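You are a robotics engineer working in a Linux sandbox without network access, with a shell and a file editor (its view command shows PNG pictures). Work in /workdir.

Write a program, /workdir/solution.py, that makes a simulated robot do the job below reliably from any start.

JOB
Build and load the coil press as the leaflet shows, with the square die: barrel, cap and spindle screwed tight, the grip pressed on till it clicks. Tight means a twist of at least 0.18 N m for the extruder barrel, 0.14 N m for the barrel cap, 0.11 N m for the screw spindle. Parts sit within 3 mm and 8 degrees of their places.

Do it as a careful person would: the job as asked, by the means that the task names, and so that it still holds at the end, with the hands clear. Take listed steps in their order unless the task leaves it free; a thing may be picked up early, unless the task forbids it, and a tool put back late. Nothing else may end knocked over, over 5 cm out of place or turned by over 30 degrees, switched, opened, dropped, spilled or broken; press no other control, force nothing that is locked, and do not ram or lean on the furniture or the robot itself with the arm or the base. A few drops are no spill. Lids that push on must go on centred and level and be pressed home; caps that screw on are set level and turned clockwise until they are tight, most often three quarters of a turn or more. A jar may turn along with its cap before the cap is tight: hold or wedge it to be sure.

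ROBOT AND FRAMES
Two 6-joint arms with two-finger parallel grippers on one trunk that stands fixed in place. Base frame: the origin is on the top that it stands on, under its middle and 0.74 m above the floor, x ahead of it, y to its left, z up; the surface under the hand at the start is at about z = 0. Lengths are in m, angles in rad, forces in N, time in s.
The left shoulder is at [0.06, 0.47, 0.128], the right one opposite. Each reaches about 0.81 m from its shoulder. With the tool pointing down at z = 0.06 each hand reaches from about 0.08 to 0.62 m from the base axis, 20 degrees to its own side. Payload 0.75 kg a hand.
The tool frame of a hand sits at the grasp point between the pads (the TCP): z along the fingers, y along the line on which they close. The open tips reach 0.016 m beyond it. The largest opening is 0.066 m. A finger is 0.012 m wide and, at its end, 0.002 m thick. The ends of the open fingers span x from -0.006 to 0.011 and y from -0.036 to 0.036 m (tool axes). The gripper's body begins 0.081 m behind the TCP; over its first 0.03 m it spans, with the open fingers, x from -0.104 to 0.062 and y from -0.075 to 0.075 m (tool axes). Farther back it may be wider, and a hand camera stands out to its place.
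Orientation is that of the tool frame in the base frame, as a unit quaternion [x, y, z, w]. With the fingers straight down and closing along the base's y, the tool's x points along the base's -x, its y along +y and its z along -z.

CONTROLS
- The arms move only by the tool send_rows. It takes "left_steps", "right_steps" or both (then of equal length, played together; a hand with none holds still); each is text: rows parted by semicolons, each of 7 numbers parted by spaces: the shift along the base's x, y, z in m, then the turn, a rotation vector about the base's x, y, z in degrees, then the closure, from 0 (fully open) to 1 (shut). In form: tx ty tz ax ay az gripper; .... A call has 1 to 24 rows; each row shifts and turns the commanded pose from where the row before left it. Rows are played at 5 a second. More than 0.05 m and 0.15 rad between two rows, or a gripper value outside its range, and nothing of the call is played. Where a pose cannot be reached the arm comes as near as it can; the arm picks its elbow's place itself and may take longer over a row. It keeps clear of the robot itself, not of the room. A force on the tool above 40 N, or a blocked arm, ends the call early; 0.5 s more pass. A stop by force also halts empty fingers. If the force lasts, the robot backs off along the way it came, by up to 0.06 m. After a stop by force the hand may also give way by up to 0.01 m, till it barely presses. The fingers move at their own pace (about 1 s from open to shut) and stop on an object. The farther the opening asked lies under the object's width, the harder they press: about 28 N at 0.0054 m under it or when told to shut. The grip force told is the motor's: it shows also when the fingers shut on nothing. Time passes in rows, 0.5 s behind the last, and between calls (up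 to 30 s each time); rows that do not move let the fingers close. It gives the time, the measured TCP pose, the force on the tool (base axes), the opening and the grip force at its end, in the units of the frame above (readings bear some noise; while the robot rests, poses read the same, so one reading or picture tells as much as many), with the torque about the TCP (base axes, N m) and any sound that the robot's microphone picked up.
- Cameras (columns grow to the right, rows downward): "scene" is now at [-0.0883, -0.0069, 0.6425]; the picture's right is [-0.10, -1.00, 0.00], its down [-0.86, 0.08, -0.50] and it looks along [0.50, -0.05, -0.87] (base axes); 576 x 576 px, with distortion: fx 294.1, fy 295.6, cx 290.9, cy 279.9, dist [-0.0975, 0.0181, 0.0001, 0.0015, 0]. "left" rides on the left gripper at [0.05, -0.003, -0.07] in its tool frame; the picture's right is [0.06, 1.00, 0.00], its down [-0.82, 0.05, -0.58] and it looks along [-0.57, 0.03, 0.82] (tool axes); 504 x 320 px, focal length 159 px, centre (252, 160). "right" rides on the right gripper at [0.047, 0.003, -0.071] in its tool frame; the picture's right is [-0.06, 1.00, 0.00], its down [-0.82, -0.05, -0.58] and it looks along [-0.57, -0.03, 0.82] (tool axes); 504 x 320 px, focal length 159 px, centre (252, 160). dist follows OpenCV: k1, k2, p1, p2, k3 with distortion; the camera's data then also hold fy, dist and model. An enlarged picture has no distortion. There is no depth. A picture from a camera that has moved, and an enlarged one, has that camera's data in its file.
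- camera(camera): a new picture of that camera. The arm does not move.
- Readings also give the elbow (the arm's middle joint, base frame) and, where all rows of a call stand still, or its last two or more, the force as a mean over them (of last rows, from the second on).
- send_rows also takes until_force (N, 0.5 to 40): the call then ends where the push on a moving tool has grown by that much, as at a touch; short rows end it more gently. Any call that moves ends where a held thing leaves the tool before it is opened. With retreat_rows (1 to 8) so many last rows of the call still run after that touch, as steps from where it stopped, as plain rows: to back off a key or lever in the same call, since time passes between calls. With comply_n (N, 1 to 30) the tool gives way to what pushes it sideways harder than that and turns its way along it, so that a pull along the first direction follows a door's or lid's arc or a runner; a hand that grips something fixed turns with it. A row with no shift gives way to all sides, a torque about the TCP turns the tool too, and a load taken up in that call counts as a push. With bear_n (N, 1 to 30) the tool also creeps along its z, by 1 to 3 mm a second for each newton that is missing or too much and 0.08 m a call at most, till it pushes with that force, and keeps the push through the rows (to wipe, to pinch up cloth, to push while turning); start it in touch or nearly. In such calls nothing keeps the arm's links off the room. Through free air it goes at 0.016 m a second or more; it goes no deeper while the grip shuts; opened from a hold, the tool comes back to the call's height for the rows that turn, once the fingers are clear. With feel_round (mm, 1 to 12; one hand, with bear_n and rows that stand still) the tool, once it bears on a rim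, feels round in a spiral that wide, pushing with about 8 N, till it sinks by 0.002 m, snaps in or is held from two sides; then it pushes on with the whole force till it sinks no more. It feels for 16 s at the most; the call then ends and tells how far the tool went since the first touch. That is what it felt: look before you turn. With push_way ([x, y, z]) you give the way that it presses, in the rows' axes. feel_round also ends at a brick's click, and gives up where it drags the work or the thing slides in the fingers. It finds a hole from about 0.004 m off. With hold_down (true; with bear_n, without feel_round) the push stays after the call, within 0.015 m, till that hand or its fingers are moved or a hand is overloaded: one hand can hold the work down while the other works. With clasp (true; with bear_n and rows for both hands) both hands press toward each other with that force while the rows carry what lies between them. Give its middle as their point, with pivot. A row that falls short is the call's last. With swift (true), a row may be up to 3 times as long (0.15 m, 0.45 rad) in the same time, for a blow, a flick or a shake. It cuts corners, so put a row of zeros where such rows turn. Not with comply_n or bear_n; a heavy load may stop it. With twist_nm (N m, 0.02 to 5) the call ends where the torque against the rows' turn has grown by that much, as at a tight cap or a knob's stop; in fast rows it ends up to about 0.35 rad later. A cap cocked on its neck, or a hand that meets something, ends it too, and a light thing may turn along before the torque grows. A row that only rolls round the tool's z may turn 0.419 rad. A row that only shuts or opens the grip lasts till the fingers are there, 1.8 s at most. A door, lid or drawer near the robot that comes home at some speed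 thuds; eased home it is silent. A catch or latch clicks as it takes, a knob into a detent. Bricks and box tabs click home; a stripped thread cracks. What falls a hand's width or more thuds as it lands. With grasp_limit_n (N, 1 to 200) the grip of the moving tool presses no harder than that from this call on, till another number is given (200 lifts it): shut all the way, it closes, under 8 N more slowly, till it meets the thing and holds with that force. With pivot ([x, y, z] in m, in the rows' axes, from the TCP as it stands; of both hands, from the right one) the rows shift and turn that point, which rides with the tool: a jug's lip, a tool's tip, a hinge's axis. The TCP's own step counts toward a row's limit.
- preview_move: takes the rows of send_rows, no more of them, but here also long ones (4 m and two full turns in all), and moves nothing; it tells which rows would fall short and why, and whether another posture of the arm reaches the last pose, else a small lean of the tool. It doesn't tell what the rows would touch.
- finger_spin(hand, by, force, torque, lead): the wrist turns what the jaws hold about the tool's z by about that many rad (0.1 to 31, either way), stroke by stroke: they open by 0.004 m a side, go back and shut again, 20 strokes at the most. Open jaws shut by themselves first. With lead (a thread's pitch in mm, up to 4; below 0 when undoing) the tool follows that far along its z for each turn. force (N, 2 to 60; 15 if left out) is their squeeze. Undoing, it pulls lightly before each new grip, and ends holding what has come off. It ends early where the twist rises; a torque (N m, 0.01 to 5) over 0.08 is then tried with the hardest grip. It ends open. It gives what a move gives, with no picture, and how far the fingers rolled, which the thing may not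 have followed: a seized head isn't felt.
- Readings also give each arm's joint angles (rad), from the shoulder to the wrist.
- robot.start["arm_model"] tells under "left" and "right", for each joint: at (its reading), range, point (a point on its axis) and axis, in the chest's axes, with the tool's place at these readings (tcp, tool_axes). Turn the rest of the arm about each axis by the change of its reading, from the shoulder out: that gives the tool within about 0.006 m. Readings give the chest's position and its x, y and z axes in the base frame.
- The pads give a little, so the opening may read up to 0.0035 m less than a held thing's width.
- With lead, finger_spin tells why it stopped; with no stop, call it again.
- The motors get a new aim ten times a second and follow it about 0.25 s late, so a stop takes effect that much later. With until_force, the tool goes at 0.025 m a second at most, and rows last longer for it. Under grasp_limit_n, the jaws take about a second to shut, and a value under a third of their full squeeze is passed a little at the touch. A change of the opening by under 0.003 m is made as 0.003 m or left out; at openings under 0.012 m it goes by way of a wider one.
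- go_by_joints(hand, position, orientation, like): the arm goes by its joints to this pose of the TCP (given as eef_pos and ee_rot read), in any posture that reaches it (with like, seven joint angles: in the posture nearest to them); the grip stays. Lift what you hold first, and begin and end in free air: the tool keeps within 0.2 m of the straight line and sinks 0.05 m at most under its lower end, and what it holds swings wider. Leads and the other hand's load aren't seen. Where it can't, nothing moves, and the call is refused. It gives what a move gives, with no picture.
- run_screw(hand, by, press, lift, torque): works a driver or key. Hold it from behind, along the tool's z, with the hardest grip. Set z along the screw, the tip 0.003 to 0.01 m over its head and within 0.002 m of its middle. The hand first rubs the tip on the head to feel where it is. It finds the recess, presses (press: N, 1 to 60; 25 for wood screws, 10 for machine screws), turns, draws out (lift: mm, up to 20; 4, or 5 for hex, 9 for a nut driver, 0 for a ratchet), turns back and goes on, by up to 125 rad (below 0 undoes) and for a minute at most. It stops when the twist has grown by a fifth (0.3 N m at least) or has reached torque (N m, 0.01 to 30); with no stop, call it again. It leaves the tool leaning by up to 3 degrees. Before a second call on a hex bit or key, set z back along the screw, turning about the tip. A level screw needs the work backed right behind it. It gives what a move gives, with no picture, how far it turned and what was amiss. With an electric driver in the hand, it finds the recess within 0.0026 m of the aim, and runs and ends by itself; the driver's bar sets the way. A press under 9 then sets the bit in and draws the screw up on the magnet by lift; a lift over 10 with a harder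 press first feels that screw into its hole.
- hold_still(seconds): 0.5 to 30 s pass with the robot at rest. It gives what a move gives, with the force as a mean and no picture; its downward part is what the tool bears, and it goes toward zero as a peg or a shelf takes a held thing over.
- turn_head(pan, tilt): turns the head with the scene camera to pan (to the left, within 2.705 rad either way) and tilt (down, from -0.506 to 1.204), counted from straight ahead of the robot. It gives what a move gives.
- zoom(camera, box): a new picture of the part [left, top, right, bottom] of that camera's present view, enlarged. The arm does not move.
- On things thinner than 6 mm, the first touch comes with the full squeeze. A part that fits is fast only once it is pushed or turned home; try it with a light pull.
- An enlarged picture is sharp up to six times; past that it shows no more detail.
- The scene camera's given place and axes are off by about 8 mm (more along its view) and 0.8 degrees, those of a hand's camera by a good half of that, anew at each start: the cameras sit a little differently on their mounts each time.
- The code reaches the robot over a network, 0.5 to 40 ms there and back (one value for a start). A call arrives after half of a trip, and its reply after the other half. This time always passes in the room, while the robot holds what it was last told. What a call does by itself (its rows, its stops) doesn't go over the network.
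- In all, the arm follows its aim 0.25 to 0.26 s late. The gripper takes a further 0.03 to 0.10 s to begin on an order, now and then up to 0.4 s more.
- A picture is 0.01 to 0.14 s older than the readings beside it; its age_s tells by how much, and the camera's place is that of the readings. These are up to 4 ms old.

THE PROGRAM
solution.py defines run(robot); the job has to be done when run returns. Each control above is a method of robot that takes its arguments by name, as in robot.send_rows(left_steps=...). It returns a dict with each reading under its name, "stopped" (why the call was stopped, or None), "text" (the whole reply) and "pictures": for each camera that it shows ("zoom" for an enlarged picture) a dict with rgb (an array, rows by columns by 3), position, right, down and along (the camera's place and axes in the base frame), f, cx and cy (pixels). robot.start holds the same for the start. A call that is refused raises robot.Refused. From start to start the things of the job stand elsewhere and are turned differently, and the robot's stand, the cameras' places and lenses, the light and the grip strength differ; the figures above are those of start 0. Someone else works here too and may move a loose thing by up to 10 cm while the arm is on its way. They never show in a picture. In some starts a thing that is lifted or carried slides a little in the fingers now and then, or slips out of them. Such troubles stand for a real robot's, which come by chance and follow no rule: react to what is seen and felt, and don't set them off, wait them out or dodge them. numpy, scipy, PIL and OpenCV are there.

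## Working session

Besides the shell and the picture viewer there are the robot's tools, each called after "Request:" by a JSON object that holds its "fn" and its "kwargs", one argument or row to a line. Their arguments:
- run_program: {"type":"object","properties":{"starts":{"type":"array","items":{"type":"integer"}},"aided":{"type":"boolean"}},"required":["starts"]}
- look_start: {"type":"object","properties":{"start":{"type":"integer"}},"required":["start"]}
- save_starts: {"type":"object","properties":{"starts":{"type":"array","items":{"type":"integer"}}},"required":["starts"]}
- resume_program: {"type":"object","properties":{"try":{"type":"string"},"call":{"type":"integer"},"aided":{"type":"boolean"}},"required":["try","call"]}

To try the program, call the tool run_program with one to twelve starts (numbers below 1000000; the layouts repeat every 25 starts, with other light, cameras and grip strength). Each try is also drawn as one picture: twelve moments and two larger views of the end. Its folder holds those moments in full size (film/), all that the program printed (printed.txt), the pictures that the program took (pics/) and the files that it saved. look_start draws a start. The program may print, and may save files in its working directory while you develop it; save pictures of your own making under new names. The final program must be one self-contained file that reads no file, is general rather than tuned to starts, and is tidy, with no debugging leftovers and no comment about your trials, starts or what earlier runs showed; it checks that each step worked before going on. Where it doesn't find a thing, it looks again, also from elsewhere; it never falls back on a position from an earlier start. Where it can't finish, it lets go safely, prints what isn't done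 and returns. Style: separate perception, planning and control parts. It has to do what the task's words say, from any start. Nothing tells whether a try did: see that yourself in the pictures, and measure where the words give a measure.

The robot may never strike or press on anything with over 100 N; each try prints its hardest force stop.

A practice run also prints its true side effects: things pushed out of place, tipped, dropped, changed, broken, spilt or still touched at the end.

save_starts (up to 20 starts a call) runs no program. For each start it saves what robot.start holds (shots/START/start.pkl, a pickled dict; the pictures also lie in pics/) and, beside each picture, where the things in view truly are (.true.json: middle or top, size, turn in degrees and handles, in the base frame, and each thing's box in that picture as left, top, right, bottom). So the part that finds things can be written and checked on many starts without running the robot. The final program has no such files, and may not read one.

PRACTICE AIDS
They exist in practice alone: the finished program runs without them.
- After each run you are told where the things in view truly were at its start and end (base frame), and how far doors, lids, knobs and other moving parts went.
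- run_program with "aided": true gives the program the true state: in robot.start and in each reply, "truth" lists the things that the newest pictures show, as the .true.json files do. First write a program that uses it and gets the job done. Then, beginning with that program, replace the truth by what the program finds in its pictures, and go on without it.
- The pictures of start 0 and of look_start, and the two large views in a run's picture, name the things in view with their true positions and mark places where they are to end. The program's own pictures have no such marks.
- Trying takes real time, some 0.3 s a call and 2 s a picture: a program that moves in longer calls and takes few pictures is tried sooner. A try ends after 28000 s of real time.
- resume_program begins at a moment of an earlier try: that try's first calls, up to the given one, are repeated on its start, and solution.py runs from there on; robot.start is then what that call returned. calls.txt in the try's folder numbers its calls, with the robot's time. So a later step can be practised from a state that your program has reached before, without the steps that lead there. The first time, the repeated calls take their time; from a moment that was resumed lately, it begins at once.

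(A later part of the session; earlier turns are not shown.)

View /workdir/view/ends.png

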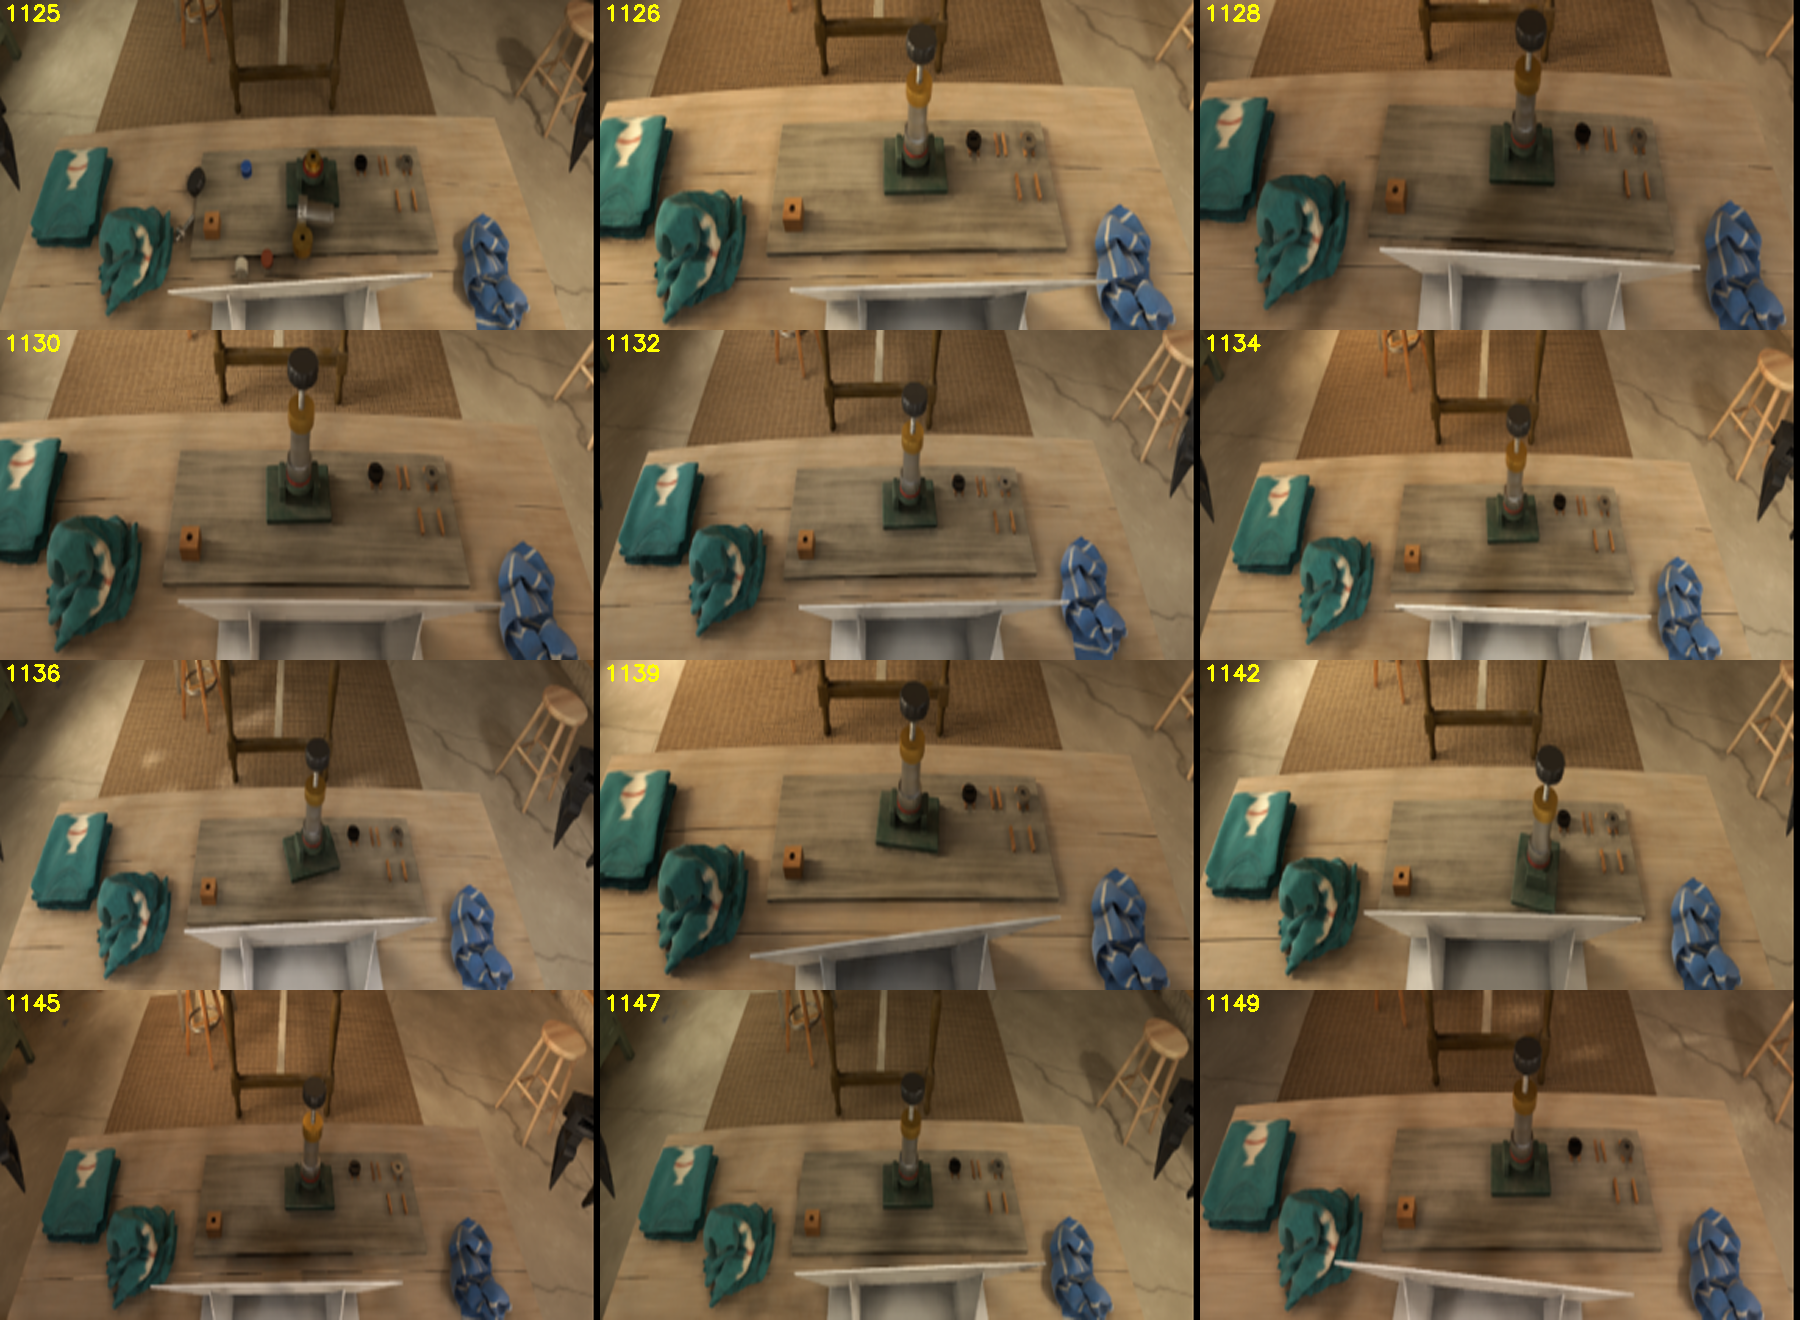

